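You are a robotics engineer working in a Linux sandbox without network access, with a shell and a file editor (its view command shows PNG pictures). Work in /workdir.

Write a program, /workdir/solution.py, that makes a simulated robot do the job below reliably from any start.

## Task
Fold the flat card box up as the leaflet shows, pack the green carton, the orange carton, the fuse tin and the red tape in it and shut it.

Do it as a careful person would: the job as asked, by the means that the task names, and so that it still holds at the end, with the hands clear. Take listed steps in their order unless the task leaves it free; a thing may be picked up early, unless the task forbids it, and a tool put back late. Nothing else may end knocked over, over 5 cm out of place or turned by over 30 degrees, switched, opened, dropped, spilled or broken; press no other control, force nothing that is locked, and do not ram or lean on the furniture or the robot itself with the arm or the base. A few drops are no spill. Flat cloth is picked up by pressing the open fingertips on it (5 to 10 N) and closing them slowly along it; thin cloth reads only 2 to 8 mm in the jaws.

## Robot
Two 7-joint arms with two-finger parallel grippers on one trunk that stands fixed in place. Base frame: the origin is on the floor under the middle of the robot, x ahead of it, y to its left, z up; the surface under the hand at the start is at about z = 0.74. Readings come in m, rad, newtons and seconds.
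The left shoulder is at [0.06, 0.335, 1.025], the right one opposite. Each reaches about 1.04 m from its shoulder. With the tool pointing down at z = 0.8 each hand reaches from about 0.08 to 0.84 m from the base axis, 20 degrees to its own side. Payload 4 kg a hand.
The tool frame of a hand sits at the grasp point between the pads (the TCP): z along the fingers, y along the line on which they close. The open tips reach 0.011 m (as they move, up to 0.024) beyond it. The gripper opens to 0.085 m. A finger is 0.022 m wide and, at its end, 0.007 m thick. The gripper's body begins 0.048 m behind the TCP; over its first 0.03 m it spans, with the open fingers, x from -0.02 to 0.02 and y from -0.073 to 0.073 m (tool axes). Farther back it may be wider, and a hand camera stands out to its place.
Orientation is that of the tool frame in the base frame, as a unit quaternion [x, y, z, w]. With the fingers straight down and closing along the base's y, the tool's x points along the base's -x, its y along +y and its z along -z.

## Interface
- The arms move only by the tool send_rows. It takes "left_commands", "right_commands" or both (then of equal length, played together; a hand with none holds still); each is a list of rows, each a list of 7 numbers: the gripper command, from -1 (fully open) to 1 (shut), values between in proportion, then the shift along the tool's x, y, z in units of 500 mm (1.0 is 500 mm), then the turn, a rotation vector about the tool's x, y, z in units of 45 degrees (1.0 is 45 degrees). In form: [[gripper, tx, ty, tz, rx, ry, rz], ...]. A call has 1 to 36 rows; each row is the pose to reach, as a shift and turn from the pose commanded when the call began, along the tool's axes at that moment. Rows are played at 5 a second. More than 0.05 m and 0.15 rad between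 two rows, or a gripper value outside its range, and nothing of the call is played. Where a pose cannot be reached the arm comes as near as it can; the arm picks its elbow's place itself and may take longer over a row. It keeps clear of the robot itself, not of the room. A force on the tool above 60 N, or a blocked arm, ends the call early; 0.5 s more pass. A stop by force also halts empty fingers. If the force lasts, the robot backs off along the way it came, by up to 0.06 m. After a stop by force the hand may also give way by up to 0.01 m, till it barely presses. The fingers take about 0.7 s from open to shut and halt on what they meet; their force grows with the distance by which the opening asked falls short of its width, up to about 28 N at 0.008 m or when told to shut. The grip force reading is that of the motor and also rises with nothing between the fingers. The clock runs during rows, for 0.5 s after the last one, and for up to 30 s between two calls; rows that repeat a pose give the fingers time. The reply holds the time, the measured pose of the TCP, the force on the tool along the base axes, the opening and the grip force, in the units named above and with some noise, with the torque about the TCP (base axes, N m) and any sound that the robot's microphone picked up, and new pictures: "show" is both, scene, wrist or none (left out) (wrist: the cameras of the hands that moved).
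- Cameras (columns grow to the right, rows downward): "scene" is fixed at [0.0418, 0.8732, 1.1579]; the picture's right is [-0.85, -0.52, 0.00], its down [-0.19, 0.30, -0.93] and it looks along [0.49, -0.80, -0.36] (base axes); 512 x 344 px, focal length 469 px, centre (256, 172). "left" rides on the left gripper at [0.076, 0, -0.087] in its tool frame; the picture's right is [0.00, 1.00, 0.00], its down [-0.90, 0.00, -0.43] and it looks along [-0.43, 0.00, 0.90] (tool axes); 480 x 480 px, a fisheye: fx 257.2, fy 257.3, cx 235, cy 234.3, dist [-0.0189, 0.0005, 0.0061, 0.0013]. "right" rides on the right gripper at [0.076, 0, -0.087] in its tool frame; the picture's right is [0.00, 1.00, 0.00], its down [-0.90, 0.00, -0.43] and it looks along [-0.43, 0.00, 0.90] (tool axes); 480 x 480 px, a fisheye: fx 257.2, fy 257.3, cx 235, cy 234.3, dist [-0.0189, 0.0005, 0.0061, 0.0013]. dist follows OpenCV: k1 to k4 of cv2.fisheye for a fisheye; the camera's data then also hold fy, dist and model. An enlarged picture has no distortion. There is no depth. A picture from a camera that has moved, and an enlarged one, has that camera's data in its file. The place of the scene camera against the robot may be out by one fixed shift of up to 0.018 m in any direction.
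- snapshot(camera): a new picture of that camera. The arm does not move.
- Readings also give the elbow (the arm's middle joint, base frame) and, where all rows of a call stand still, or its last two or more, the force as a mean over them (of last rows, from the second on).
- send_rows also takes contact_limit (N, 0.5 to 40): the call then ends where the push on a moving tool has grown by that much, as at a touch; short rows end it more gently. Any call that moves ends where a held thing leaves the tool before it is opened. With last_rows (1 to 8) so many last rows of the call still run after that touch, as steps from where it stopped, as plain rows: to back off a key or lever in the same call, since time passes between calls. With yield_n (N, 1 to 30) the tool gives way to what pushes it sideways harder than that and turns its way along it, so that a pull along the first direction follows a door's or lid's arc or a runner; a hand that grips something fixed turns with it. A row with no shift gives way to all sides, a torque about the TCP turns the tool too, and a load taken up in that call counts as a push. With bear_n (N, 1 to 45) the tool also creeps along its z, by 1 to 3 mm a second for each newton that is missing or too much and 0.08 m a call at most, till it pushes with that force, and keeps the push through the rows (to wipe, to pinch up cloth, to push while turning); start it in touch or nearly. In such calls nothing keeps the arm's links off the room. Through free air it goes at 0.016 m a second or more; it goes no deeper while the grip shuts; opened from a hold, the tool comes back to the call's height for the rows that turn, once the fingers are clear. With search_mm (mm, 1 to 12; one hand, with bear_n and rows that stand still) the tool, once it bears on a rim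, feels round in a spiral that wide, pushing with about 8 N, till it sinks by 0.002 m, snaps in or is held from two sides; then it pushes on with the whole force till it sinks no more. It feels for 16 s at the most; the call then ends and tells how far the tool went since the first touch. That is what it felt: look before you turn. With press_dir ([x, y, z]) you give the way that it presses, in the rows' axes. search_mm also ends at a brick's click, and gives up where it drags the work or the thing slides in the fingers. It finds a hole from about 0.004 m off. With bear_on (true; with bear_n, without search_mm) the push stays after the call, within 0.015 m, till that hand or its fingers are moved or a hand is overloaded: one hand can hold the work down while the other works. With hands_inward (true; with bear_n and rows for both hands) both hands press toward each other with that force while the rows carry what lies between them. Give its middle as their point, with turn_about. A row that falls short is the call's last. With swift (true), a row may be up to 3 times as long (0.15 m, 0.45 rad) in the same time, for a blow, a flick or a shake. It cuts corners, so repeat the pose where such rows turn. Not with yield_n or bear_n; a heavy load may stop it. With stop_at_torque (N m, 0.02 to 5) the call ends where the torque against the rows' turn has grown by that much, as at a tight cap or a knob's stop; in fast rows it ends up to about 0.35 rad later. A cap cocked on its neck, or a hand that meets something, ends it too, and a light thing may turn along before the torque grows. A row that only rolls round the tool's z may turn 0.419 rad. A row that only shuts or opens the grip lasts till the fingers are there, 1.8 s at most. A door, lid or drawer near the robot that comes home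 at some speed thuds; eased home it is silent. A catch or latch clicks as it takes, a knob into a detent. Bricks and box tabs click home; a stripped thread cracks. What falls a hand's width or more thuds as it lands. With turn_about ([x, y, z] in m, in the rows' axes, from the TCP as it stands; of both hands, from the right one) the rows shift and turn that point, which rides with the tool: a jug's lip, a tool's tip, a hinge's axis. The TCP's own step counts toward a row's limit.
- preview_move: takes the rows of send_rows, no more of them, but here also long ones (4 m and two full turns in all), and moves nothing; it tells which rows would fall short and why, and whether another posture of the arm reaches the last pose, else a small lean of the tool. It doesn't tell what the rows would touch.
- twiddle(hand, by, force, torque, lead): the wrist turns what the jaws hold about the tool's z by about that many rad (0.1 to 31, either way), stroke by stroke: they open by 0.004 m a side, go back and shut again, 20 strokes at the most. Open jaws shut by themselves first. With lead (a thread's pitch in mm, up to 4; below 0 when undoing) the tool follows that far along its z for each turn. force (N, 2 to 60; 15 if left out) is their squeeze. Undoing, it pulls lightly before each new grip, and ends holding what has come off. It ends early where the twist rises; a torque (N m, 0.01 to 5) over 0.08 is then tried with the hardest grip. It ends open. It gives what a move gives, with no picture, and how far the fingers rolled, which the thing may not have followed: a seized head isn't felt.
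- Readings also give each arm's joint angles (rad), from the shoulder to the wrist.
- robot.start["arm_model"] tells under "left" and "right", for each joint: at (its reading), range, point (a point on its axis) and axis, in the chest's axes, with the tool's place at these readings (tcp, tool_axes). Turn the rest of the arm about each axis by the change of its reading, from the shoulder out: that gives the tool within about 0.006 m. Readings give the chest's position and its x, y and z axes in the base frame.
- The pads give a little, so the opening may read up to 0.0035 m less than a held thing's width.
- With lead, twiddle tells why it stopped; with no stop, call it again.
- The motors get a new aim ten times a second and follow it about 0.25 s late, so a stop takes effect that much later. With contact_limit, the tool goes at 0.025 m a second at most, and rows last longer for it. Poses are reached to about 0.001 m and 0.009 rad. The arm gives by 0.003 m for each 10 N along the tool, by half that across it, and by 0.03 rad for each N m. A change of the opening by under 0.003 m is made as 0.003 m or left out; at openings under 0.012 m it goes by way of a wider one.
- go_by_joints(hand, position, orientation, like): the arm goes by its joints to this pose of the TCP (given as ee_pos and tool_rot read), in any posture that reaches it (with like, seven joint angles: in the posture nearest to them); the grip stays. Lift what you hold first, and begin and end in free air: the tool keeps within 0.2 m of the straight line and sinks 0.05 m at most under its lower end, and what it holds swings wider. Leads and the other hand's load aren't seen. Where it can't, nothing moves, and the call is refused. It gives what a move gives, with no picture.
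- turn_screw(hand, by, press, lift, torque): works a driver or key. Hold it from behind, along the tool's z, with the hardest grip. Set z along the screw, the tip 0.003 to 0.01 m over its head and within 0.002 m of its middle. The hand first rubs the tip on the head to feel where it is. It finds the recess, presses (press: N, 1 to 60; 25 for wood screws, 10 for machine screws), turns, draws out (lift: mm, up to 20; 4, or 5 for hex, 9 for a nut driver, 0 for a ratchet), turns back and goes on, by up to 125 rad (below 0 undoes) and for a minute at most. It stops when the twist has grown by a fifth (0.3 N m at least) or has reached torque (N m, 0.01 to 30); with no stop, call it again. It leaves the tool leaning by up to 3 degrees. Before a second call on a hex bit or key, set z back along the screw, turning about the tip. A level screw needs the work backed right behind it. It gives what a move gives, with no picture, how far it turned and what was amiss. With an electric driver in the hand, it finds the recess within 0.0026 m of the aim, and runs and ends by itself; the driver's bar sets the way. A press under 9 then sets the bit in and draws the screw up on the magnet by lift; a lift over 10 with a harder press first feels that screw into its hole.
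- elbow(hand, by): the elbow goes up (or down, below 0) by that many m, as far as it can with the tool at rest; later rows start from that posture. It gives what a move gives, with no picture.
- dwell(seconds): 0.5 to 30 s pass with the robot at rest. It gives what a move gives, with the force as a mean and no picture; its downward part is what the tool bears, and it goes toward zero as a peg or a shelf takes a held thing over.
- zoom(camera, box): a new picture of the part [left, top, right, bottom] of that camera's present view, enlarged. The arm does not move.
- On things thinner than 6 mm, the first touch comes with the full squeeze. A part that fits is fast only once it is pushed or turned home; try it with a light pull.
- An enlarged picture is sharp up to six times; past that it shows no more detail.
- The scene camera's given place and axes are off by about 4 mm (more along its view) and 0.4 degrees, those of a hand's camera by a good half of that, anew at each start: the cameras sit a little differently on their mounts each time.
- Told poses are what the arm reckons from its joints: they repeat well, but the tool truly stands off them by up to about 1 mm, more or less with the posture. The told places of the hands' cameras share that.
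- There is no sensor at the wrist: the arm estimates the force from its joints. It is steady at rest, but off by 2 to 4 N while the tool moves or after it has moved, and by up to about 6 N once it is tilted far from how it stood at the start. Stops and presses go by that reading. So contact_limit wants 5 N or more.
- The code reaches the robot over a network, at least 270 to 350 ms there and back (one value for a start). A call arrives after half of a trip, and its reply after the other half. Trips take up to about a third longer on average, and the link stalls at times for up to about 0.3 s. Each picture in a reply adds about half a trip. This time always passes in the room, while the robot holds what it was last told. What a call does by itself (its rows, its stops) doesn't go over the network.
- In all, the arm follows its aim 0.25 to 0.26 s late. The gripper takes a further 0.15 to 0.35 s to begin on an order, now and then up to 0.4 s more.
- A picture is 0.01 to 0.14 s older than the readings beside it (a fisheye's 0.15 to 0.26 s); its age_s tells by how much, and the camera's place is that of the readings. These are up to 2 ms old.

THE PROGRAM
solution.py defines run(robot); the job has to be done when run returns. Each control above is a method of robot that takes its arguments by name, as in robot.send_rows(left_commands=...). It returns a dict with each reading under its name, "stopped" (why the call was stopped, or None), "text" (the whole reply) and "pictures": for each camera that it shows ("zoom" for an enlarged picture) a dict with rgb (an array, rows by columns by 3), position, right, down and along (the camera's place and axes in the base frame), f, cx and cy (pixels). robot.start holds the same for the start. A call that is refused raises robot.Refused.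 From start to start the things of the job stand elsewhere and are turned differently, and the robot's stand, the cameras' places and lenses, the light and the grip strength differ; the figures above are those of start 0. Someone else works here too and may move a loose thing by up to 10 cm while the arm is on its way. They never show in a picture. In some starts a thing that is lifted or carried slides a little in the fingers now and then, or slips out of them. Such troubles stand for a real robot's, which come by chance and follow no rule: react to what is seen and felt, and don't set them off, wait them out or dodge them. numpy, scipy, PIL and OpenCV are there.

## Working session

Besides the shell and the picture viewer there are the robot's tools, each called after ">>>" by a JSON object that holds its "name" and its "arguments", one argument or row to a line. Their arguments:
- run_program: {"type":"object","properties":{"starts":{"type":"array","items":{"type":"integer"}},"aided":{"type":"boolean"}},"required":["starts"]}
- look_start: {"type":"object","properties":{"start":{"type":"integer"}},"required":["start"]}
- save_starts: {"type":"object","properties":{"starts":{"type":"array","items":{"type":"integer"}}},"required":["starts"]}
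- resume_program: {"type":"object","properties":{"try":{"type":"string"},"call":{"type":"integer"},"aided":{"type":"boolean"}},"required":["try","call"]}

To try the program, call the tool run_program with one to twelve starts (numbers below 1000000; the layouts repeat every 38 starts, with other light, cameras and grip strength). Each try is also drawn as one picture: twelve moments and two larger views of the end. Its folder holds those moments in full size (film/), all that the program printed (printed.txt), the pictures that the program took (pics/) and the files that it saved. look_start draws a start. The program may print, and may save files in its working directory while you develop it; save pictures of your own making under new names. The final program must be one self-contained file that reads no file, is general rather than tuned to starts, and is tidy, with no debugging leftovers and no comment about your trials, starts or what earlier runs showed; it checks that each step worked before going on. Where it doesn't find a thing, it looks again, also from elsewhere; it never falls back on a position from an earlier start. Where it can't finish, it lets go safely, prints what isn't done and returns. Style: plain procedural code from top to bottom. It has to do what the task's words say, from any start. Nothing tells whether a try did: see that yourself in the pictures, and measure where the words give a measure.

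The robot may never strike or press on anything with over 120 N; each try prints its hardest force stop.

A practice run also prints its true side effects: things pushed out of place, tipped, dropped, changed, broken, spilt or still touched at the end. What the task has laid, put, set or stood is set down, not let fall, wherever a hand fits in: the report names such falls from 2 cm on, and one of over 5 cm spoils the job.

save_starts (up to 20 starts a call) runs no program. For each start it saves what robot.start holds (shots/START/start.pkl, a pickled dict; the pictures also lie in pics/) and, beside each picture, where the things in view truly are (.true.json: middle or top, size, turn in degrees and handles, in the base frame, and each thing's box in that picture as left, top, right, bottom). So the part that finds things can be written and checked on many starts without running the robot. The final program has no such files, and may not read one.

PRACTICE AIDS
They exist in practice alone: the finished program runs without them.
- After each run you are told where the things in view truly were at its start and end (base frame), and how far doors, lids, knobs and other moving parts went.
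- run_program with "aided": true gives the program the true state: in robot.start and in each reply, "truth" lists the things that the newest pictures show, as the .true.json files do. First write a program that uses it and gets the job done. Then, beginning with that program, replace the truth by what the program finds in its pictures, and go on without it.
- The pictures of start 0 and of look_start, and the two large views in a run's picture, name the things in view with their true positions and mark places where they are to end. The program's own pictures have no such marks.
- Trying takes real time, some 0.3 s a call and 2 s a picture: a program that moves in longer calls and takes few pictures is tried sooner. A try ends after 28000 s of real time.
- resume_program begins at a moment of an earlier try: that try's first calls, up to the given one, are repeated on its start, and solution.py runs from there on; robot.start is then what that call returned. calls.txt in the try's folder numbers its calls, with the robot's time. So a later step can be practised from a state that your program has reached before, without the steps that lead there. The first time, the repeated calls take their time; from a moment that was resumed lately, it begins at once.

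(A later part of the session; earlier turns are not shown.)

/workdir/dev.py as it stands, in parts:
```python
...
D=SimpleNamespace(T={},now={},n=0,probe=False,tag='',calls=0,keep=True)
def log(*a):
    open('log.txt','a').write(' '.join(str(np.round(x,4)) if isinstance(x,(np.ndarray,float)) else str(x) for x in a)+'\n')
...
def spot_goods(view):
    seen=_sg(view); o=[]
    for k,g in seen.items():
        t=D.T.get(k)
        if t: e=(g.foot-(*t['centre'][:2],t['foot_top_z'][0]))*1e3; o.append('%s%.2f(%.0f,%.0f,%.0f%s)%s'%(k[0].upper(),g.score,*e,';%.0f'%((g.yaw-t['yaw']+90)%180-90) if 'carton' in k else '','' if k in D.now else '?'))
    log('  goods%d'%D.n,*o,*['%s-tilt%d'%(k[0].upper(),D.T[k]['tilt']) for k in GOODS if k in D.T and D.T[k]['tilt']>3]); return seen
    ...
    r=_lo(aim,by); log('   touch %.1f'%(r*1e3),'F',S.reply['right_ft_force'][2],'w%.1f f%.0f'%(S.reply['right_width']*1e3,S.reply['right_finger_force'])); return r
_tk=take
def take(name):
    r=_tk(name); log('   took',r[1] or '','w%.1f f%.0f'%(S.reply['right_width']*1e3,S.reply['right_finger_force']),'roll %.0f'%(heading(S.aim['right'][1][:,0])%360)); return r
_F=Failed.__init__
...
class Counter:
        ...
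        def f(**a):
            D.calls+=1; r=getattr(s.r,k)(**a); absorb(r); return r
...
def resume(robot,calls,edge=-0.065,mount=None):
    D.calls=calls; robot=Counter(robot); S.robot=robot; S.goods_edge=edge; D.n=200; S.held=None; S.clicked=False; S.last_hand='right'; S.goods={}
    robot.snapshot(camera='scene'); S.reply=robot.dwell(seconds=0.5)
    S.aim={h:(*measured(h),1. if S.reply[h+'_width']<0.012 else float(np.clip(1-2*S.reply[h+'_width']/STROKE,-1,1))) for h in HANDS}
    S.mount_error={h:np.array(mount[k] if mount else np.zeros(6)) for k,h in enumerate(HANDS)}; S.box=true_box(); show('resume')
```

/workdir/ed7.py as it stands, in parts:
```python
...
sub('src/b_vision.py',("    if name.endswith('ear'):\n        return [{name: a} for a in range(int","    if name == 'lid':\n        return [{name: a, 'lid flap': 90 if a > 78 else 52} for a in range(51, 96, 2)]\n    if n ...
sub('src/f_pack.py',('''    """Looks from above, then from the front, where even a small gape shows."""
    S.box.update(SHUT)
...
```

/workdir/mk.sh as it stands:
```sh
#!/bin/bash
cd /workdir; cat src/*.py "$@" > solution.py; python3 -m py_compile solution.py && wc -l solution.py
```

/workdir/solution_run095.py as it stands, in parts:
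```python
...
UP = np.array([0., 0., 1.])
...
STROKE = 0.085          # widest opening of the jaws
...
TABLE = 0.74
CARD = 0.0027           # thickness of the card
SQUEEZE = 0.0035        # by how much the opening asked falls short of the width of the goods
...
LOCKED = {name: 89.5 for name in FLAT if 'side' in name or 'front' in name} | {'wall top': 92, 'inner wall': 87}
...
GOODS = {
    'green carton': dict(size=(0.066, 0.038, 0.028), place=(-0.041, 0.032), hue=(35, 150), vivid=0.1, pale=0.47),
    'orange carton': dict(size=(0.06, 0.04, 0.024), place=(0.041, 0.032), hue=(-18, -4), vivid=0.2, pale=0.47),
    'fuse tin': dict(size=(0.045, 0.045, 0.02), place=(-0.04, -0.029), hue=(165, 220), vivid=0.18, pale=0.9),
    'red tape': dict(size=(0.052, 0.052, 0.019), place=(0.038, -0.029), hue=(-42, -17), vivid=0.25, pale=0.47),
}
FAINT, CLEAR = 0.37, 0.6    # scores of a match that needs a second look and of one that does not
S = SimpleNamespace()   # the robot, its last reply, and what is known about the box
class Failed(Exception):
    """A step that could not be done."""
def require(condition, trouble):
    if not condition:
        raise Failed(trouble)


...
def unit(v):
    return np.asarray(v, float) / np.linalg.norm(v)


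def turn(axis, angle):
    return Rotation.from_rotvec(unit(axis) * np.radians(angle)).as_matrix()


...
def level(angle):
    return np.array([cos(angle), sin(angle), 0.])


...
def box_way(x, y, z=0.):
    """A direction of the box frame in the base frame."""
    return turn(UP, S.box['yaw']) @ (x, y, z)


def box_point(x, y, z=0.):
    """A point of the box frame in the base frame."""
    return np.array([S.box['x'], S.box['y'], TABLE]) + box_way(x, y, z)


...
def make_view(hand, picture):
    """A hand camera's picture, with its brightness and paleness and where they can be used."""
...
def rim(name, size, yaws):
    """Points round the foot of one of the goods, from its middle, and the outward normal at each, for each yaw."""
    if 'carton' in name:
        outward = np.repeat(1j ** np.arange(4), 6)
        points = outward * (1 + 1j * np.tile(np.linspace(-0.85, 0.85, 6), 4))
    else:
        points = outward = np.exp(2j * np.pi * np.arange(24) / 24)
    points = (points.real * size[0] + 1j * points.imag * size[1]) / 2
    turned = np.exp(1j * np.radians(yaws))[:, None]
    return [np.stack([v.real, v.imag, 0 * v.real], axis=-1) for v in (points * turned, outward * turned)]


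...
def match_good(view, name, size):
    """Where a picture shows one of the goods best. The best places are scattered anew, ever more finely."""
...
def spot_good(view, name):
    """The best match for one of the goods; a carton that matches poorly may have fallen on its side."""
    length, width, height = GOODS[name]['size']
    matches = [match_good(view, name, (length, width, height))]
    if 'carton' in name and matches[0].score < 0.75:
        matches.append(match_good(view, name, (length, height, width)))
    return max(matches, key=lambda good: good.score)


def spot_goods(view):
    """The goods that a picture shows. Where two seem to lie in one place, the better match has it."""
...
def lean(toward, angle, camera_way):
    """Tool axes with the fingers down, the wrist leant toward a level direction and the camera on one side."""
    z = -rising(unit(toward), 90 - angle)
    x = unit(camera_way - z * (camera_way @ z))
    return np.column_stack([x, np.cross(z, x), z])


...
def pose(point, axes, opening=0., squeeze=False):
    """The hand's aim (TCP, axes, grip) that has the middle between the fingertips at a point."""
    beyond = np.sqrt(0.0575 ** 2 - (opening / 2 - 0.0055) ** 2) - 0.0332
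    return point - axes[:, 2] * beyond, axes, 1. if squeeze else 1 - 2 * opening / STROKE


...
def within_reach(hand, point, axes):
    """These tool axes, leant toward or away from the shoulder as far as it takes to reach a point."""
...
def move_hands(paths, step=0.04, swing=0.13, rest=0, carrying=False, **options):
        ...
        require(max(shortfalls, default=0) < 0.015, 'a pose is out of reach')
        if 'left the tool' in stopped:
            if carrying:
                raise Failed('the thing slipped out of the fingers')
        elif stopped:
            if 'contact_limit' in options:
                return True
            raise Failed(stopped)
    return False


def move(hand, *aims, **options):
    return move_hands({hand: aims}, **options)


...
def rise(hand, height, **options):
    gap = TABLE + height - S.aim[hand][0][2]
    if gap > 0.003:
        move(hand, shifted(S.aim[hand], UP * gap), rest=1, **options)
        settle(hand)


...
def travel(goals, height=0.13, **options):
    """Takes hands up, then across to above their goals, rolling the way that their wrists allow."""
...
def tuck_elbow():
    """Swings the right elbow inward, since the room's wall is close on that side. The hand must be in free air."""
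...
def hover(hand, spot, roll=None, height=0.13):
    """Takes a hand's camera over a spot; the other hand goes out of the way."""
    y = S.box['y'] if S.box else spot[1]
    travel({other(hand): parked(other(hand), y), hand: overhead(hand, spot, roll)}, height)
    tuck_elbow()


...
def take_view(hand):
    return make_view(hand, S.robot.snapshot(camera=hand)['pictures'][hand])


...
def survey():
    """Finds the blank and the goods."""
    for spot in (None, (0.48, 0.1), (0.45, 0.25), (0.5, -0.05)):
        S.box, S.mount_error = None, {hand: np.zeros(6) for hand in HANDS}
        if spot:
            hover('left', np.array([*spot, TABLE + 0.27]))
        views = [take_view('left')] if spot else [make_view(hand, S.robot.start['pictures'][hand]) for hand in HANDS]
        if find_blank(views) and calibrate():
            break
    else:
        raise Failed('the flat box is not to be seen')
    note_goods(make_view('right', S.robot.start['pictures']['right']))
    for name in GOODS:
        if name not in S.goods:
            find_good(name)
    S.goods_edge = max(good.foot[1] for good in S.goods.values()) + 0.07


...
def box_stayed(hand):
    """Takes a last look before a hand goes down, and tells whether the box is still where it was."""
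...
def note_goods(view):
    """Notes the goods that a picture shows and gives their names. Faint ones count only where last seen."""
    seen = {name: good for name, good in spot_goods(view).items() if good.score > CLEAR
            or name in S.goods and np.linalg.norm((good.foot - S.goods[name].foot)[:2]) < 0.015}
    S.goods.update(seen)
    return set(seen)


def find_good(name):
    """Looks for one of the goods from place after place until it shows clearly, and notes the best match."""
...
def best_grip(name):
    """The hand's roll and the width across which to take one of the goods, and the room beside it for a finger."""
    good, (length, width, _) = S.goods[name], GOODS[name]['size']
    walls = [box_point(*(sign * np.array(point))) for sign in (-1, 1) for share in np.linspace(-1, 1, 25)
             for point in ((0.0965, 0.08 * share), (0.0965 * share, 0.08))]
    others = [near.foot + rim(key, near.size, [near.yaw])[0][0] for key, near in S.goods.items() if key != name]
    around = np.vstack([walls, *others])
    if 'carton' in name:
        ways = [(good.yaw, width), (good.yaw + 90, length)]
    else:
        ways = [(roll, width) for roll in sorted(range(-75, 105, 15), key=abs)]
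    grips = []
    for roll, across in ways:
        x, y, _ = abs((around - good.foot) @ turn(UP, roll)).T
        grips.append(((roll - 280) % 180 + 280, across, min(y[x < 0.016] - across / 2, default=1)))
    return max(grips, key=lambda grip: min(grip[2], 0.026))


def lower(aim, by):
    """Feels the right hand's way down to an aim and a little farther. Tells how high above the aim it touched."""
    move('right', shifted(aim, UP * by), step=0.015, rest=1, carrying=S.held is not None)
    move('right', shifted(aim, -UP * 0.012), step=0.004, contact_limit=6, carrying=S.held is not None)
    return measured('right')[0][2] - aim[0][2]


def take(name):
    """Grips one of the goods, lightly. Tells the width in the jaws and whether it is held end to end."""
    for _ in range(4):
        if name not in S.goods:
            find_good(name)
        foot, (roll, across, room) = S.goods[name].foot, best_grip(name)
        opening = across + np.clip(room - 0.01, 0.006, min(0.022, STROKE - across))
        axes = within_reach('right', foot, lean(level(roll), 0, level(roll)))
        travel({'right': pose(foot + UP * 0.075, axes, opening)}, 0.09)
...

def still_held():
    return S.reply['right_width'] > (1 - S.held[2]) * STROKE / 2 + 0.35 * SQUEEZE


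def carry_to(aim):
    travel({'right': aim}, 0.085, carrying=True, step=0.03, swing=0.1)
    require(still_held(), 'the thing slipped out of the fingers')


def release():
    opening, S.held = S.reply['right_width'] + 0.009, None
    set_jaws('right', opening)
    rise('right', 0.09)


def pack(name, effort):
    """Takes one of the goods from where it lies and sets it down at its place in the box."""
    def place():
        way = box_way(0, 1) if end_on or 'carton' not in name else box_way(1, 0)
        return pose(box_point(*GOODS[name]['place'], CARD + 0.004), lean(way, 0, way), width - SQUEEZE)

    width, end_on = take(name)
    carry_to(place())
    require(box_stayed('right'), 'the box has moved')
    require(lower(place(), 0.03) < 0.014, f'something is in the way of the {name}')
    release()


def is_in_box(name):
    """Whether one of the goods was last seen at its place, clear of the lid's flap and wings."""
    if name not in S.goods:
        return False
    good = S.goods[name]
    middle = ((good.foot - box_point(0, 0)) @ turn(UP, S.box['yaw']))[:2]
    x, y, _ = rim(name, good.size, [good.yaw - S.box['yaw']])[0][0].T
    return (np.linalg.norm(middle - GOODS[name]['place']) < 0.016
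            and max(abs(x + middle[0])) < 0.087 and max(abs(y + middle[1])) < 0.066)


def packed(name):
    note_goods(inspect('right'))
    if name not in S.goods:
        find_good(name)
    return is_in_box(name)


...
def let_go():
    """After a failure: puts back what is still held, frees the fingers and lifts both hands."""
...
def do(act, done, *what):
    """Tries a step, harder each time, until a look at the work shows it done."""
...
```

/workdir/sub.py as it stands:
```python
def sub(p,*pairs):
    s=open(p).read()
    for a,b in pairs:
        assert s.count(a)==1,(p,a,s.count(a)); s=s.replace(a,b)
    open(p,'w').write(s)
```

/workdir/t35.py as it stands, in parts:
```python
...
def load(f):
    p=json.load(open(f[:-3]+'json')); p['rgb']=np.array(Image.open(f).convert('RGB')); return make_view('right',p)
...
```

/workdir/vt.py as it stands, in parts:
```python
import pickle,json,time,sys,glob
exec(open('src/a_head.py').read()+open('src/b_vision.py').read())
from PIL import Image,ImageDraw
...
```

```bash
cd /workdir; cat > ed8.py <<'E'
from sub import sub
sub('src/b_vision.py',('''    """The best match for one of the goods; a carton that matches poorly may have fallen on its side."""
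    length, width, height = GOODS[name]['size']
    matches = [match_good(view, name, (length, width, height))]
    if 'carton' in name and matches[0].score < 0.75:
        matches.append(match_good(view, name, (length, height, width)))
    return max(matches, key=lambda good: good.score)
''','''    """The best match for one of the goods; a carton that matches poorly may have fallen on its side or its end."""
    length, width, height = GOODS[name]['size']
    best = match_good(view, name, (length, width, height))
    for size, least, lead in (((length, height, width), FAINT, 0), ((width, height, length), 0.7, 0.1)):
        if 'carton' in name and best.score < 0.75:
            fallen = match_good(view, name, size)
            best = fallen if fallen.score > max(least, best.score + lead) else best
    return best


def is_upright(good):
    """Whether one of the goods stands higher than the box's walls."""
    return good.size[2] > 0.045
'''))
s=open('src/f_pack.py').read()
a=s.index('def take(name):'); b=s.index('def still_held():')
s=s[:a]+'''def get_over(name):
    """Takes the right hand over one of the goods. Gives it, its width, and the hand's axes and opening."""
    for _ in range(4):
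        if name not in S.goods:
            find_good(name)
        before, (roll, across, room) = S.goods[name], best_grip(name)
        opening = across + np.clip(room - 0.01, 0.006, min(0.022, STROKE - across))
        axes = within_reach('right', before.foot, lean(level(roll), 0, level(roll)))
        above = pose(before.foot + UP * (0.105 if is_upright(before) else 0.075), axes, opening)
        travel({'right': above}, 0.09)
        move('right', above, rest=1)
        tuck_elbow()
        if name not in note_goods(take_view('right')):
            del S.goods[name]
        elif (np.linalg.norm((S.goods[name].foot - before.foot)[:2]) < 0.012 and best_grip(name)[2] < room + 0.004
              and is_upright(S.goods[name]) == is_upright(before)):
            good = S.goods.pop(name)
            squared = (good.yaw - roll + 45) % 90 - 45 if 'carton' in name else 0
            return good, across, turn(UP, squared) @ axes, opening
    raise Failed(f'the {name} does not stay in sight')


def grip(name, point, axes, widths):
    """Shuts the jaws lightly on one of the goods, and tells which of these widths it has."""
    for width in widths:
        grasp = pose(point, axes, width - SQUEEZE)
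        move('right', (*grasp[:2], S.aim['right'][2]), grasp, rest=5)
        if abs(S.reply['right_width'] - width) < 0.6 * SQUEEZE:
            S.held = grasp
            return width
    raise Failed(f'the fingers missed the {name}')


'''+s[b:]
a=s.index('def pack(name, effort):'); b=s.index('def is_in_box(name):')
s=s[:a]+'''def lay_down(name, good, across, axes, opening):
    """Turns a carton that stands on its end over onto the box's floor, from where it is then taken anew."""
    middle, way, back = good.foot + UP * good.size[2] / 2, axes[:, 0] * (1, 1, 0), box_way(0, 1)
    axes = within_reach('right', middle, lean(way, 30, way))
    move('right', pose(middle + UP * 0.07, axes, opening), rest=1)
    require(not move('right', pose(middle, axes, opening), step=0.004, contact_limit=6),
            f'a finger came down on top of something at the {name}')
    grip(name, middle, axes, [across])
    lying = pose(box_point(0.8 * GOODS[name]['place'][0], 0.005, 0.025), lean(-back, 45, back), across - SQUEEZE)
    carry_to(lying, 0.12)
    require(lower(lying, 0.05) < 0.025, f'something is in the way of the {name}')


def put_in(name, good, across, axes, opening):
    """Takes one of the goods from where it lies and lowers it to its place in the box."""
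    def place():
        way = box_way(1, 0) if by_sides else box_way(0, 1)
        return pose(box_point(*GOODS[name]['place'], CARD + 0.004), lean(way, 0, way), width - SQUEEZE)

    length, _, height = GOODS[name]['size']
    by_sides = across < length
    foot = np.array([*good.foot[:2], min(good.foot[2], TABLE + 0.008)])
    touch = lower(pose(foot, axes, opening), 0.045)
    require(touch + foot[2] < TABLE + 0.018, f'a finger came down on top of something at the {name}')
    width = grip(name, foot + UP * (touch + 0.004), axes, [across, height] if by_sides else [across])
    carry_to(place())
    require(box_stayed('right'), 'the box has moved')
    require(lower(place(), 0.03) < 0.014, f'something is in the way of the {name}')


def pack(name, effort):
    good, *hold = get_over(name)
    if is_upright(good):
        lay_down(name, good, *hold)
    else:
        put_in(name, good, *hold)
    release()


'''+s[b:]
open('src/f_pack.py','w').write(s)
sub('src/f_pack.py',
("def carry_to(aim):\n    travel({'right': aim}, 0.085,","def carry_to(aim, height=0.085):\n    travel({'right': aim}, height,"),
("    good, (length, width, _) = S.goods[name], GOODS[name]['size']\n","    good, (length, width, height) = S.goods[name], GOODS[name]['size']\n"),
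("    if 'carton' in name:\n        ways = [(good.yaw, width)","    if is_upright(good):\n        ways = [(good.yaw + 90, width), (good.yaw, height)]\n    elif 'carton' in name:\n        ways = [(good.yaw, width)"),
("    if name not in S.goods:\n        return False\n","    if name not in S.goods or is_upright(S.goods[name]):\n        return False\n"),
("        return False\n    good = S.goods[name]","        return False\n    good = S.goods[name]"))
sub('dev.py',('''_tk=take
def take(name):
    r=_tk(name); log('   took',r[1] or '',''','''_tk=grip
def grip(name,*a):
    r=_tk(name,*a); log('   took',r,'''),("'' if k in D.now else '?'))","('' if k in D.now else '?')+('U' if is_upright(g) else '')))"))
E
python3 ed8.py; grep -n "grip" src/*.py | grep -v '"""' | head -30
cat > x16.py <<'E'
def stand(name,spot,out,total=80):
    good,across,axes,opening=get_over(name); way=unit(axes[:,0]*(1,1,0))
    mid=good.foot+UP*0.013; axes=lean(-way,35,way)
    move('right',pose(mid+UP*0.06,axes,opening),rest=1); move('right',pose(mid,axes,opening),step=0.004,contact_limit=6)
    grip(name,mid,axes,[across]); way=level(out)
    aim=pose(np.array([*spot,TABLE+GOODS[name]['size'][0]/2+0.003]),lean(way,total-35,way),across-SQUEEZE)
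    carry_to(aim,0.13); lower(aim,0.04); release(); rise('right',0.14); S.robot.snapshot(camera='scene')
    log('STOOD',name,D.T[name]['centre'],D.T[name]['tilt'],D.T[name]['foot_top_z'])
def run(robot):
    resume(robot,262,-0.16); S.box.update(LOCKED)
    try:
        for name,spot,out in (('green carton',(0.40,-0.085),300),('orange carton',(0.58,-0.13),275)):
            stand(name,spot,out); packed(name); do(pack,packed,name); S.robot.snapshot(camera='scene')
        for name,spot,out in (('red tape',(0.58,-0.13),275),('fuse tin',(0.42,-0.11),300)):
            stand(name,spot,out,88)
            D.tag='edge'
            for s,roll,h in (((0.52,0.03),270,0.15),((0.45,-0.19),360,0.2),((0.52,0),270,0.2),((0.56,-0.25),300,0.2),(spot,out+90,0.1),(spot,out,0.1)):
                hover('right',np.array([*s,TABLE+h]),roll,0.1); spot_goods(take_view('right'))
    except Failed as e: let_go(); log('GAVE UP',e)
E
./mk.sh dev.py x16.py
cat > t36.py <<'E'
from vt import *
from multiprocessing import Pool
F=[f for f in sorted(glob.glob('runs/094*/look*.pkl')+glob.glob('runs/084*/look*.pkl')+glob.glob('runs/06[78]*/look*.pkl'))]
def one(f):
    l=pickle.load(open(f,'rb'))
    if l['tag'] not in ('pack','tumbled','shut_lid') or l['hand']!='right': return []
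    S.mount_error=l['mount']; v=make_view('right',l['pic']); o=[]
    for k in ('green carton','orange carton'):
        a,w,h=GOODS[k]['size']; s=match_good(v,k,(a,w,h)).score
        if s<0.75: s=max(s,match_good(v,k,(a,h,w)).score)
        if s<0.75: o.append((round(float(match_good(v,k,(w,h,a)).score),2),round(float(s),2),f[5:],k[0]))
        else: o.append((0,0,'',''))
    return o
if __name__=='__main__':
    with Pool(2) as P: r=sum(P.map(one,F),[])
    print(len(r),sum(x[0]!=0 for x in r)); print(*sorted(r)[::-1][:14],sep='\n')
E
time python3 t36.py
```

```text
src/d_motion.py:116:    def twist(point, axes, grip):
src/d_motion.py:140:    for hand, (point, axes, grip) in goals.items():
src/d_motion.py:142:        roll = roll_to(hand, (point, axes, grip))
src/d_motion.py:144:        ways = [(blend(S.aim[hand], (above, turn(UP, -roll) @ axes, grip), share), share)
src/d_motion.py:146:        paths[hand] = [(aim[0], turn(UP, roll * share) @ aim[1], grip) for aim, share in ways]
src/f_pack.py:5:def best_grip(name):
src/f_pack.py:18:    grips = []
src/f_pack.py:21:        grips.append(((roll - 280) % 180 + 280, across, min(y[x < 0.016] - across / 2, default=1)))
src/f_pack.py:22:    return max(grips, key=lambda grip: min(grip[2], 0.026))
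src/f_pack.py:37:        before, (roll, across, room) = S.goods[name], best_grip(name)
src/f_pack.py:46:        elif (np.linalg.norm((S.goods[name].foot - before.foot)[:2]) < 0.012 and best_grip(name)[2] < room + 0.004
src/f_pack.py:54:def grip(name, point, axes, widths):
src/f_pack.py:87:    grip(name, middle, axes, [across])
src/f_pack.py:104:    width = grip(name, foot + UP * (touch + 0.004), axes, [across, height] if by_sides else [across])
1578 solution.py
1156 604
(0.73, 0.69, '084_start3004/look036.pkl', 'g')
(0.73, 0.6, '094_start25/look039.pkl', 'g')
(0.72, 0.6, '094_start30/look037.pkl', 'g')
(0.72, 0.56, '094_start5272/look037.pkl', 'g')
(0.71, 0.69, '094_start13/look039.pkl', 'g')
(0.69, 0.72, '084_start2801/look038.pkl', 'g')
(0.68, 0.7, '084_start3343/look036.pkl', 'g')
(0.68, 0.68, '094_start2110/look039.pkl', 'g')
(0.68, 0.66, '094_start770/look041.pkl', 'g')
(0.68, 0.65, '094_start6396/look037.pkl', 'g')
(0.68, 0.59, '084_start3230/look036.pkl', 'g')
(0.67, 0.63, '067_start17/look011.pkl', 'o')
(0.66, 0.68, '084_start3569/look038.pkl', 'g')
(0.66, 0.67, '084_start770/look038.pkl', 'g')
real	4m14.907s
user	8m7.374s
sys	0m8.794s
```

```bash
cd /workdir; for x in 094_start25:39 094_start30:37 094_start5272:37 084_start3004:36; do grep -h -B2 -E "(look|goods)${x#*:} " runs/${x%:*}/log.txt | cut -c1-110; echo; done; sed -i 's/^def grip(/def close_on(/; s/    grip(name, middle/    close_on(name, middle/; s/width = grip(/width = close_on(/' src/f_pack.py; sed -i 's/^_tk=grip/_tk=close_on/; s/^def grip(name,\*a)/def close_on(name,*a)/' dev.py; sed -i 's/    grip(name,mid/    close_on(name,mid/' x16.py; ./mk.sh dev.py x16.py
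```

```text
   touch 6.0 F 0.8 w60.0 f0
   took  w38.0 f10 roll 355
  look39 r 0.86/0.28 e(-0.4,0.2,-0.2) (0.514,0.027,1)  

   touch 3.2 F 0.8 w60.4 f0
   took  w37.6 f10 roll 3
  look37 r 0.84/0.30 e(0.9,1.4,0.2) (0.512,0.031,0)  

   touch 3.0 F 1.5 w60.0 f0
   took  w37.6 f11 roll 5
  look37 r 0.86/0.25 e(-0.1,-1.0,-0.8) (0.514,0.032,1)  

   touch 2.6 F 2.3 w60.4 f0
   took  w37.6 f9 roll 305
  look36 r 0.87 e(-1.0,-0.1,-0.0) (0.514,0.045,1) 

1578 solution.py
```

>>> {"name": "resume_program", "arguments": {
  "try": "095_start7865",
  "call": 262,
  "aided": true
}}

```text
start 7865: the program ran to its end; ended at 808 s after 65 calls; force stops 0; side effects: none; picture: runs/096_start7865/film.png
truly, at the start (base frame, m): flat card box middle [0.478, 0.135, 0.741], turned -9.0 degrees; green carton middle [0.36, -0.237, 0.765], turned 95.0 degrees; flat card box inside top [0.478, 0.137, 0.743], turned -9.0 degrees; orange carton middle [0.443, -0.231, 0.763], turned 95.0 degrees; fuse tin middle [0.369, -0.354, 0.761], turned 5.0 degrees; red tape middle [0.452, -0.347, 0.76], turned 5.0 degrees; flat card box right side middle [0.596, 0.117, 0.741], turned to 0.0 degrees (shut 90.0, open 0.0); flat card box front wall middle [0.462, 0.032, 0.741], turned to -0.0 degrees (shut 90.0, open 0.0); flat card box right front ear middle [0.579, 0.012, 0.741], turned to -0.0 degrees (shut 90.0, open 0.0); flat card box wall top middle [0.458, 0.007, 0.741], turned to -0.0 degrees (shut 90.0, open 0.0); small goods board middle [0.406, -0.296, 0.745], turned 5.0 degrees; flat card box right back ear middle [0.611, 0.22, 0.741], turned to 0.0 degrees (shut 90.0, open 0.0); flat card box back wall middle [0.494, 0.238, 0.741], turned to -0.0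 degrees (shut 90.0, open 0.0); flat card box inner wall middle [0.454, -0.019, 0.741], turned to 0.0 degrees (shut 90.0, open 0.0); flat card box left side middle [0.36, 0.153, 0.741], turned to 0.0 degrees (shut 90.0, open 0.0); flat card box left front ear middle [0.344, 0.048, 0.741], turned to -0.0 degrees (shut 90.0, open 0.0)
truly, at the end (base frame, m): flat card box middle [0.513, 0.032, 0.741], turned 0.0 degrees; green carton middle [0.472, 0.063, 0.757], turned 1.0 degrees; flat card box inside top [0.513, 0.033, 0.743], turned 0.0 degrees; orange carton middle [0.583, -0.183, 0.752], turned 94.0 degrees; fuse tin middle [0.369, -0.354, 0.761], turned 5.0 degrees; red tape middle [0.452, -0.347, 0.76], turned 5.0 degrees; flat card box lid flap middle [0.511, 0.284, 0.862], turned to 54.4 degrees (shut 90.0, open 0.0); flat card box wall top middle [0.514, -0.047, 0.786], turned to 92.6 degrees (shut 90.0, open 0.0); flat card box front wall middle [0.514, -0.05, 0.764], turned to 89.4 degrees (shut 90.0, open 0.0); flat card box inner wall middle [0.514, -0.043, 0.764], turned to 86.5 degrees (shut 90.0, open 0.0); flat card box right side middle [0.61, 0.032, 0.764], turned to 89.5 degrees (shut 90.0, open 0.0); flat card box left lid wing middle [0.423, 0.211, 0.82], turned to 99.5 degrees (shut 90.0, open 0.0); flat card box lid middle [0.512, 0.217, 0.804], turned to -0.3 degrees (shut 90.0, open 0.0); flat card box right lid wing middle [0.601, 0.212, 0.82], turned to 98.8 degrees (shut 90.0, open 0.0); small goods board middle [0.406, -0.296, 0.745], turned 5.0 degrees; flat card box left side middle [0.417, 0.031, 0.764], turned to 89.5 degrees (shut 90.0, open 0.0)
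truly, parts that move: flat card box right side turns from 90 (shut) to 0 (open) degrees: 0 at the start, 0 to 160.4 on the way, 89.5 at the end; flat card box front wall turns from 90 (shut) to 0 (open) degrees: -0 at the start, -0 to 90.6 on the way, 89.4 at the end; flat card box right front ear turns from 90 (shut) to 0 (open) degrees: -0 at the start, -76.8 to 162.1 on the way, 89.6 at the end; flat card box wall top turns from 90 (shut) to 0 (open) degrees: -0 at the start, -0 to 117.7 on the way, 92.6 at the end; flat card box right back ear turns from 90 (shut) to 0 (open) degrees: 0 at the start, -76.8 to 172 on the way, 93.6 at the end; flat card box back wall turns from 90 (shut) to 0 (open) degrees: -0 at the start, -0 to 88.1 on the way, 31.2 at the end; flat card box inner wall turns from 90 (shut) to 0 (open) degrees: 0 at the start, 0 to 109.9 on the way, 86.5 at the end; flat card box left side turns from 90 (shut) to 0 (open) degrees: 0 at the start, 0 to 161.1 on the way, 89.5 at the end
```

```bash
cd /workdir; cut -c1-170 runs/096_start7865/log.txt | tail -n +2; ls runs/096_start7865/pics | grep png | tr '\n' ' '
```

```text
  goods201 R0.97(3,1,-4) O0.91(2,3,-1;-0) G0.87(2,2,-3;0) F0.84(-1,-2,-10)
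  goods202 O0.95(-1,1,-7;-1) G0.91(-4,1,-4;-1) F0.88(-2,-2,-7)
     elbow -0.4298 [-1.234, 2.594]
     elbow -0.47 [-1.234, 2.756]
     elbow -0.469 [-1.234, 2.749]
   took 0.038 w37.5 f10 roll 94
     elbow -0.413 [-1.236, 2.498]
   touch 0.2 F -0.4 w37.5 f10
STOOD green carton [0.404, -0.092, 0.773] 90 [0.74, 0.806]
  look203 r 0.83/0.19 e(2.1,-2.1,0.1) (0.514,0.031,0)  
  goods203 G0.88(3,-1,0;48)U G-tilt90
pack green carton call 283
  goods204 G0.86(3,-2,0;48)U O0.84(3,-2,-5;-1) G-tilt90
   took 0.038 w37.5 f10 roll 300
     elbow -0.4228 [-1.234, 1.494]
     elbow -0.424 [-1.234, 1.52]
     elbow -0.425 [-1.234, 1.559]
   touch 3.7 F -2.3 w37.5 f11
     elbow -0.425 [-1.234, 1.559]
     elbow -0.4237 [-1.234, 1.504]
     elbow -0.4219 [-1.234, 1.403]
  look205 r 0.83/0.21 e(2.3,-2.1,0.3) (0.515,0.032,0)  
  goods205 G0.87(2,-2,-3;-0)
  NOT DONE call 298
     tuck (0.298, -0.1041) -> 0.599 -0.063
  goods206 G0.95(-3,2,-3;-0)
   touch 3.0 F 0.0 w60.3 f0
   took 0.038 w37.5 f10 roll 92
  look207 r 0.78/0.31 e(1.0,4.2,0.1) (0.513,0.032,0)  
   touch 0.4 F -0.6 w37.5 f10
  look208 r 0.81/0.18 e(2.4,-2.0,0.2) (0.513,0.032,0)  
  goods208 G0.85(2,-2,-3;0)
  goods209 R1.00(-2,-1,-5) O0.98(-2,1,-5;-1)
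   took 0.04 w39.6 f11 roll 94
  FAILED the thing slipped out of the fingers call 324
GAVE UP the thing slipped out of the fingers
310_left.png 311_scene.png 314_right.png 317_right.png 329_scene.png 332_right.png 335_right.png 348_right.png 352_right.png 359_right.png 366_right.png 367_scene.png 370_right.png 
```

View /workdir/runs/096_start7865/film.png

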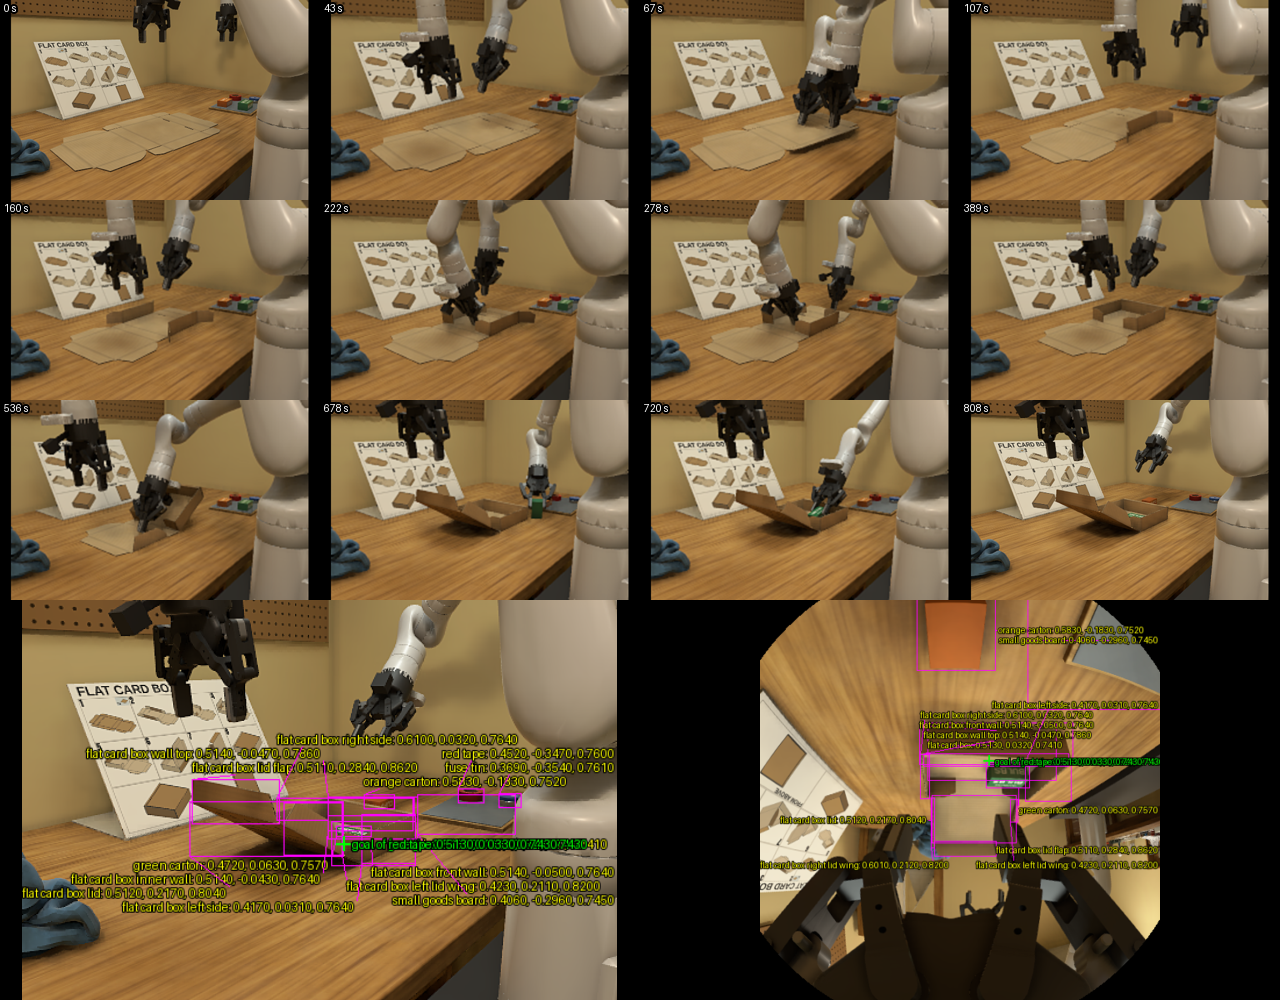

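```bash
cd /workdir; grep -h "^     elbow" runs/0[4-9]*/log.txt | awk '{printf "%.2f\n",$2}' | sort -n | uniq -c | head -14; for f in $(grep -l -i "blocked\|something outside" runs/*/log.txt); do echo $f; grep -i -m1 -B2 "blocked\|something outside" $f | cut -c1-170; done | head -40
cat > x16.py <<'E'
def stand(name,spot,out,total=80):
    for _ in range(3):
        try:
            good,across,axes,opening=get_over(name); way=unit(axes[:,0]*(1,1,0))
            mid=good.foot+UP*0.015; axes=lean(-way,35,way)
            move('right',pose(mid+UP*0.06,axes,opening),rest=1); move('right',pose(mid,axes,opening),step=0.004,contact_limit=6)
            close_on(name,mid,axes,[across]); way=level(out)
            aim=pose(np.array([*spot,TABLE+GOODS[name]['size'][0]/2+0.003]),lean(way,total-35,way),across-SQUEEZE)
            carry_to(aim,0.13); lower(aim,0.04); release(); rise('right',0.14); S.robot.snapshot(camera='scene')
            log('STOOD',name,D.T[name]['centre'],D.T[name]['tilt'],D.T[name]['foot_top_z']); return
        except Failed: let_go()
def run(robot):
    resume(robot,262,-0.16); S.box.update(LOCKED)
    try:
        do(pack,packed,'green carton')
        for name,spot,out in (('orange carton',(0.53,-0.11),340),):
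            stand(name,spot,out); packed(name); do(pack,packed,name); S.robot.snapshot(camera='scene')
        for name,spot,out in (('red tape',(0.58,-0.13),275),('fuse tin',(0.42,-0.11),300)):
            stand(name,spot,out,88)
            D.tag='edge'
            for s,roll,h in (((0.52,0.03),270,0.15),((0.45,-0.19),360,0.2),((0.52,0),270,0.2),((0.56,-0.25),300,0.2),(spot,out+90,0.1),(spot,out,0.1)):
                hover('right',np.array([*s,TABLE+h]),roll,0.1); spot_goods(take_view('right'))
    except Failed as e: let_go(); log('GAVE UP',e)
E
./mk.sh dev.py x16.py
```

```text
      5 -0.50
      2 -0.49
      3 -0.47
      7 -0.43
      9 -0.42
      3 -0.41
      4 -0.40
     10 -0.39
runs/023_start8/log.txt
drag right t=21.3 p [0.5709 0.0217 0.7681] err mm [0. 0. 0.] deg 0.0 F [-2.2, -1.7, 7.4] w 0.0
dragged [0.497, 0.108, 0.742] -32.0 0 
   stopped stopped in row 13 (left hand): the arm was blocked (hand on the other arm);
runs/033_start0/log.txt
start t0 (0.536,0.192,-11.7)  
     > the right upper arm leant on something, up to 66 N | hardest press of base, trunk or arm so far: 65 N | stopped in row 9 (right hand): the arm was blocked (upper a
runs/037_start0/log.txt
   .lid55 F[-1  3 -1] w0.0 tip[-1 10 98]   BW=91 lid=54
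     elbow -0.4301 [-0.833, -0.052]
     > the right upper arm leant on something, up to 21 N | stopped in row 4 (right hand): the arm was blocked (upper arm on something outside); the commanded pose is now
runs/063_start25/log.txt
     elbow -0.431 [-1.196, -1.606]
     > the right upper arm leant on something, up to 14 N
  FAILED stopped in row 2 (right hand): the arm was blocked; the commanded pose is now the measured one call 273
runs/064_start25/log.txt
chest axes: [[1.0, 0.0, 0.0], [0.0, 1.0, 0.0], [0.0, 0.0, 1.0]]
stops so far: 1
  FAILED stopped in row 3 (right hand): the arm was blocked (upper arm on something outside); the commanded pose is now the measured one call 275
runs/071_start770/log.txt
  look50 r 0.69/0.76 e(1.6,-0.0,-0.3)  BW46/53 lid71/55 LF53/27
  NOT DONE call 376
  FAILED stopped in row 17 (right hand): the arm was blocked; the commanded pose is now the measured one call 377
1582 solution.py
```

>>> {"name": "resume_program", "arguments": {
  "try": "095_start7865",
  "call": 262,
  "aided": true
}}

```text
start 7865: the program ran to its end; ended at 1068 s after 178 calls; force stops 0; side effects: none; picture: runs/097_start7865/film.png
truly, at the start (base frame, m): flat card box middle [0.478, 0.135, 0.741], turned -9.0 degrees; green carton middle [0.36, -0.237, 0.765], turned 95.0 degrees; flat card box inside top [0.478, 0.137, 0.743], turned -9.0 degrees; orange carton middle [0.443, -0.231, 0.763], turned 95.0 degrees; fuse tin middle [0.369, -0.354, 0.761], turned 5.0 degrees; red tape middle [0.452, -0.347, 0.76], turned 5.0 degrees; flat card box right side middle [0.596, 0.117, 0.741], turned to 0.0 degrees (shut 90.0, open 0.0); flat card box front wall middle [0.462, 0.032, 0.741], turned to -0.0 degrees (shut 90.0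, open 0.0); flat card box right front ear middle [0.579, 0.012, 0.741], turned to -0.0 degrees (shut 90.0, open 0.0); flat card box wall top middle [0.458, 0.007, 0.741], turned to -0.0 degrees (shut 90.0, open 0.0); small goods board middle [0.406, -0.296, 0.745], turned 5.0 degrees; flat card box right back ear middle [0.611, 0.22, 0.741], turned to 0.0 degrees (shut 90.0, open 0.0); flat card box back wall middle [0.494, 0.238, 0.741], turned to -0.0 degrees (shut 90.0, open 0.0); flat card box inner wall middle [0.454, -0.019, 0.741], turned to 0.0 degrees (shut 90.0, open 0.0); flat card box left side middle [0.36, 0.153, 0.741], turned to 0.0 degrees (shut 90.0, open 0.0); flat card box left front ear middle [0.344, 0.048, 0.741], turned to -0.0 degrees (shut 90.0, open 0.0)
truly, at the end (base frame, m): flat card box middle [0.516, 0.035, 0.741], turned 1.0 degrees; green carton middle [0.473, 0.069, 0.757], turned 0.0 degrees; flat card box inside top [0.516, 0.037, 0.743], turned 1.0 degrees; orange carton middle [0.557, 0.066, 0.755], turned -179.0 degrees; fuse tin middle [0.369, -0.354, 0.761], turned 5.0 degrees; red tape middle [0.452, -0.347, 0.76], turned 5.0 degrees; flat card box lid flap middle [0.512, 0.288, 0.861], turned to 54.4 degrees (shut 90.0, open 0.0); flat card box wall top middle [0.517, -0.044, 0.786], turned to 92.6 degrees (shut 90.0, open 0.0); flat card box left side middle [0.419, 0.033, 0.764], turned to 89.5 degrees (shut 90.0, open 0.0); flat card box front wall middle [0.517, -0.047, 0.764], turned to 89.4 degrees (shut 90.0, open 0.0); flat card box inner wall middle [0.517, -0.04, 0.764], turned to 86.5 degrees (shut 90.0, open 0.0); flat card box left lid wing middle [0.424, 0.213, 0.82], turned to 99.5 degrees (shut 90.0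, open 0.0); flat card box lid middle [0.513, 0.221, 0.804], turned to -0.4 degrees (shut 90.0, open 0.0); flat card box left back ear middle [0.444, 0.11, 0.764], turned to 94.4 degrees (shut 90.0, open 0.0); flat card box right lid wing middle [0.603, 0.216, 0.82], turned to 98.8 degrees (shut 90.0, open 0.0); small goods board middle [0.406, -0.296, 0.745], turned 5.0 degrees
truly, parts that move: flat card box right side turns from 90 (shut) to 0 (open) degrees: 0 at the start, 0 to 89.5 on the way, 89.5 at the end; flat card box front wall turns from 90 (shut) to 0 (open) degrees: -0 at the start, -0 to 89.4 on the way, 89.4 at the end; flat card box right front ear turns from 90 (shut) to 0 (open) degrees: -0 at the start, -0 to 89.6 on the way, 89.6 at the end; flat card box wall top turns from 90 (shut) to 0 (open) degrees: -0 at the start, -0 to 92.6 on the way, 92.6 at the end; flat card box right back ear turns from 90 (shut) to 0 (open) degrees: 0 at the start, 0 to 93.6 on the way, 93.6 at the end; flat card box back wall turns from 90 (shut) to 0 (open) degrees: -0 at the start, -0 to 31.2 on the way, 31.2 at the end; flat card box inner wall turns from 90 (shut) to 0 (open) degrees: 0 at the start, 0 to 86.5 on the way, 86.5 at the end; flat card box left side turns from 90 (shut) to 0 (open) degrees: 0 at the start, 0 to 89.5 on the way, 89.5 at the end
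```

```bash
cd /workdir; cut -c1-150 runs/097_start7865/log.txt | tail -n +2 | grep -v "goods2[2-9][0-9] .*F0" | head -70; grep -n "elbow" runs/033_start0/log.txt | head -3; python3 - <<'E'
import glob,json
o={}
for f in sorted(glob.glob('shots/*/pics/000_scene.true.json')):
    t=json.load(open(f)); t=t if isinstance(t,list) else t['things']
    for x in t:
        if 't-shirt' in x['name']: o.setdefault(round(x['centre'][1],2),[]).append(int(f.split('/')[1]))
print(o)
E
```

```text
pack green carton call 264
  goods201 R0.97(3,1,-5) O0.92(3,3,-1;-0) G0.87(2,2,-3;-0) F0.86(-1,-2,-11)
  goods202 O0.95(-1,1,-6;-0) G0.91(-3,1,-4;-1) F0.88(-2,-6,-10)
   touch 4.2 F 0.8 w60.3 f1
   took 0.038 w37.5 f10 roll 94
  look203 r 0.79/0.18 e(0.7,4.2,-0.1) (0.514,0.031,0)  
   touch 0.2 F -0.7 w37.5 f10
  look204 r 0.83/0.25 e(1.8,-2.0,0.5) (0.515,0.031,0)  
  goods204 G0.87(1,-4,-3;-0)
  goods205 R1.00(-2,-0,-4) O1.00(-2,1,-5;-1)
     elbow -0.3981 [-1.227, 2.646]
     elbow -0.4001 [-1.227, 2.639]
   took 0.04 w39.6 f11 roll 94
   touch -1.6 F -0.5 w39.6 f11
STOOD orange carton [0.537, -0.112, 0.77] 90 [0.74, 0.8]
     > right hand out of reach, approached as far as the arm can: row 1 (row 1: joint 6 at its end (1 is at the shoulder); short by 0.004 m and 0.0 ra
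     tuck (-0.07, -0.145) -> 0.567 -0.076
  look206 r 0.82/0.17 e(2.4,-2.3,0.0) (0.515,0.031,0)  
  goods206 G0.88(1,-4,-3;-1) O-tilt90
     tuck (0.26, -0.271) -> 0.532 -0.2461
  goods207 R0.98(3,2,-4) G0.90(1,3,-3;-1) F0.85(-1,-2,-11) O0.72(2,1,0;89) O-tilt90
pack orange carton call 303
     tuck (0.159, -0.194) -> 0.632 -0.119
  goods208 G0.96(-3,3,-3;-0) O0.89(-1,4,0;89)U O-tilt90
  goods209 O0.83(4,1,0;90)U F0.78(-1,-3,-7) R0.73(-2,-5,-11) O-tilt90
  goods210 R0.91(2,-0,-4) O0.79(4,1,0;-90)U F0.76(-6,-7,-10) O-tilt90
   took 0.04 w39.6 f11 roll 340
   touch -7.0 F -1.3 w39.6 f11
  look211 r 0.81/0.18 e(2.5,-2.1,-0.0) (0.516,0.033,1)  
  goods211 G0.88(2,-3,-3;-0) O0.86(3,-1,-3;1)
  NOT DONE call 325
  goods212 G0.96(1,2,-3;-0) O0.87(2,3,-3;1)
   touch 3.1 F 1.9 w82.5 f0
   took 0.06 w59.1 f9 roll 1
  look213 r 0.59/0.27/0.79/0.39 e(-1.4,2.8,0.7) (0.516,0.035,1)  
   touch -0.5 F -1.6 w59.1 f9
  look214 r 0.85/0.20 e(2.0,-2.0,0.2) (0.516,0.035,1)  
  goods214 O0.87(3,-3,-3;-1) G0.86(1,-3,-3;0)
  goods215 R0.98(2,2,-5) F0.88(-3,2,-8)
     > right hand out of reach, approached as far as the arm can: row 5 (row 5: joint 4 at its end (1 is at the shoulder); short by 0.002 m and 0.105 
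     elbow -0.3421 [-1.227, 3.06]
     > right hand out of reach, approached as far as the arm can: row 4 (row 4: joint 4, 7 at its end (1 is at the shoulder); short by 0.005 m and 0.0
  FAILED a pose is out of reach call 348
     elbow -0.3406 [-1.227, 3.058]
     > right hand out of reach, approached as far as the arm can: row 1 (row 1: joint 4, 7 at its end (1 is at the shoulder); short by 0.02 m and 0.05
     elbow -0.3441 [-1.227, 3.054]
     tuck (-0.789, -0.368) -> 1.56 -0.0619
  goods216 R0.97(3,2,-3) G0.89(1,3,-3;-0) F0.85(-1,-2,-11) O0.80(2,2,-3;-0)
  goods217 R0.99(2,2,-5) F0.85(-6,2,-11)
     > right hand out of reach, approached as far as the arm can: row 5 (row 5: joint 4 at its end (1 is at the shoulder); short by 0.002 m and 0.105 
     elbow -0.343 [-1.223, 3.058]
     > right hand out of reach, approached as far as the arm can: row 5 (row 5: joint 4, 7 at its end (1 is at the shoulder); short by 0.005 m and 0.0
  FAILED a pose is out of reach call 361
     elbow -0.3431 [-1.223, 3.056]
     > right hand out of reach, approached as far as the arm can: row 1 (row 1: joint 4, 7 at its end (1 is at the shoulder); short by 0.019 m and 0.0
     elbow -0.3431 [-1.223, 3.056]
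     tuck (-0.826, -0.373) -> 1.55 -0.0679
  goods218 R0.98(3,1,-4) G0.88(1,3,-3;-1) F0.86(-1,-2,-11) O0.80(2,2,-3;-0)
  goods219 R0.98(2,2,-4) F0.87(-2,2,-8)
     > right hand out of reach, approached as far as the arm can: row 5 (row 5: joint 4 at its end (1 is at the shoulder); short by 0.002 m and 0.105 
     elbow -0.3431 [-1.225, 3.061]
     > right hand out of reach, approached as far as the arm can: row 5 (row 5: joint 4, 7 at its end (1 is at the shoulder); short by 0.005 m and 0.0
  FAILED a pose is out of reach call 374
     elbow -0.3431 [-1.225, 3.06]
     > right hand out of reach, approached as far as the arm can: row 1 (row 1: joint 4, 7 at its end (1 is at the shoulder); short by 0.019 m and 0.0
     elbow -0.3431 [-1.225, 3.06]
     tuck (-0.543, -0.188) -> 1.201 -0.0022
  goods220 G0.84(2,-3,-3;1) O0.83(3,-3,-3;-0)
  goods222 G0.88(3,-4,-2;-0) O0.85(3,-2,-3;-1)
  goods224 R0.92(3,2,-3) G0.89(1,3,-3;1) O0.73(2,1,-1;1)
{}
```

```bash
cd /workdir; sed -i 's/lean(-back, 45, back), across - SQUEEZE)/lean(-back, 38, back), across - SQUEEZE)/' src/f_pack.py; cat > x17.py <<'E'
def stand(name,spot,out,total=80,way=None):
    for _ in range(3):
        try:
            good,across,axes,opening=get_over(name); way=unit(axes[:,0]*(1,1,0)) if way is None else way
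            mid=good.foot*(1,1,0)+UP*(D.T[name]['foot_top_z'][0]+0.011); axes=lean(-way,40,way)
            travel({'right':pose(mid+UP*0.07,axes,opening)},0.09)
            move('right',pose(mid+UP*0.06,axes,opening),rest=1); move('right',pose(mid,axes,opening),step=0.004,contact_limit=6)
            close_on(name,mid,axes,[across]); to=level(out)
            aim=pose(np.array([*spot,TABLE+GOODS[name]['size'][0]/2+0.003]),lean(to,total-40,to),across-SQUEEZE)
            carry_to(aim,0.13); lower(aim,0.04); release(); rise('right',0.14); S.robot.snapshot(camera='scene')
            log('STOOD',name,D.T[name]['centre'],D.T[name]['tilt'],D.T[name]['foot_top_z']); return
        except Failed: let_go()
def run(robot):
    resume(robot,262,-0.16); S.box.update(LOCKED)
    try:
        for name,spot,out in (('red tape',(0.58,-0.13),290),('fuse tin',(0.42,-0.11),320)):
            stand(name,spot,out,90,level(275))
            D.tag='edge'
            for s,roll,h in (((0.52,0.03),270,0.15),((0.45,-0.19),360,0.2),((0.52,0),270,0.2),((0.56,-0.25),300,0.2),(spot,out+90,0.1),(spot,out,0.1)):
                hover('right',np.array([*s,TABLE+h]),roll,0.1); spot_goods(take_view('right'))
    except Failed as e: let_go(); log('GAVE UP',e)
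E
./mk.sh dev.py x17.py
```

```text
1580 solution.py
```

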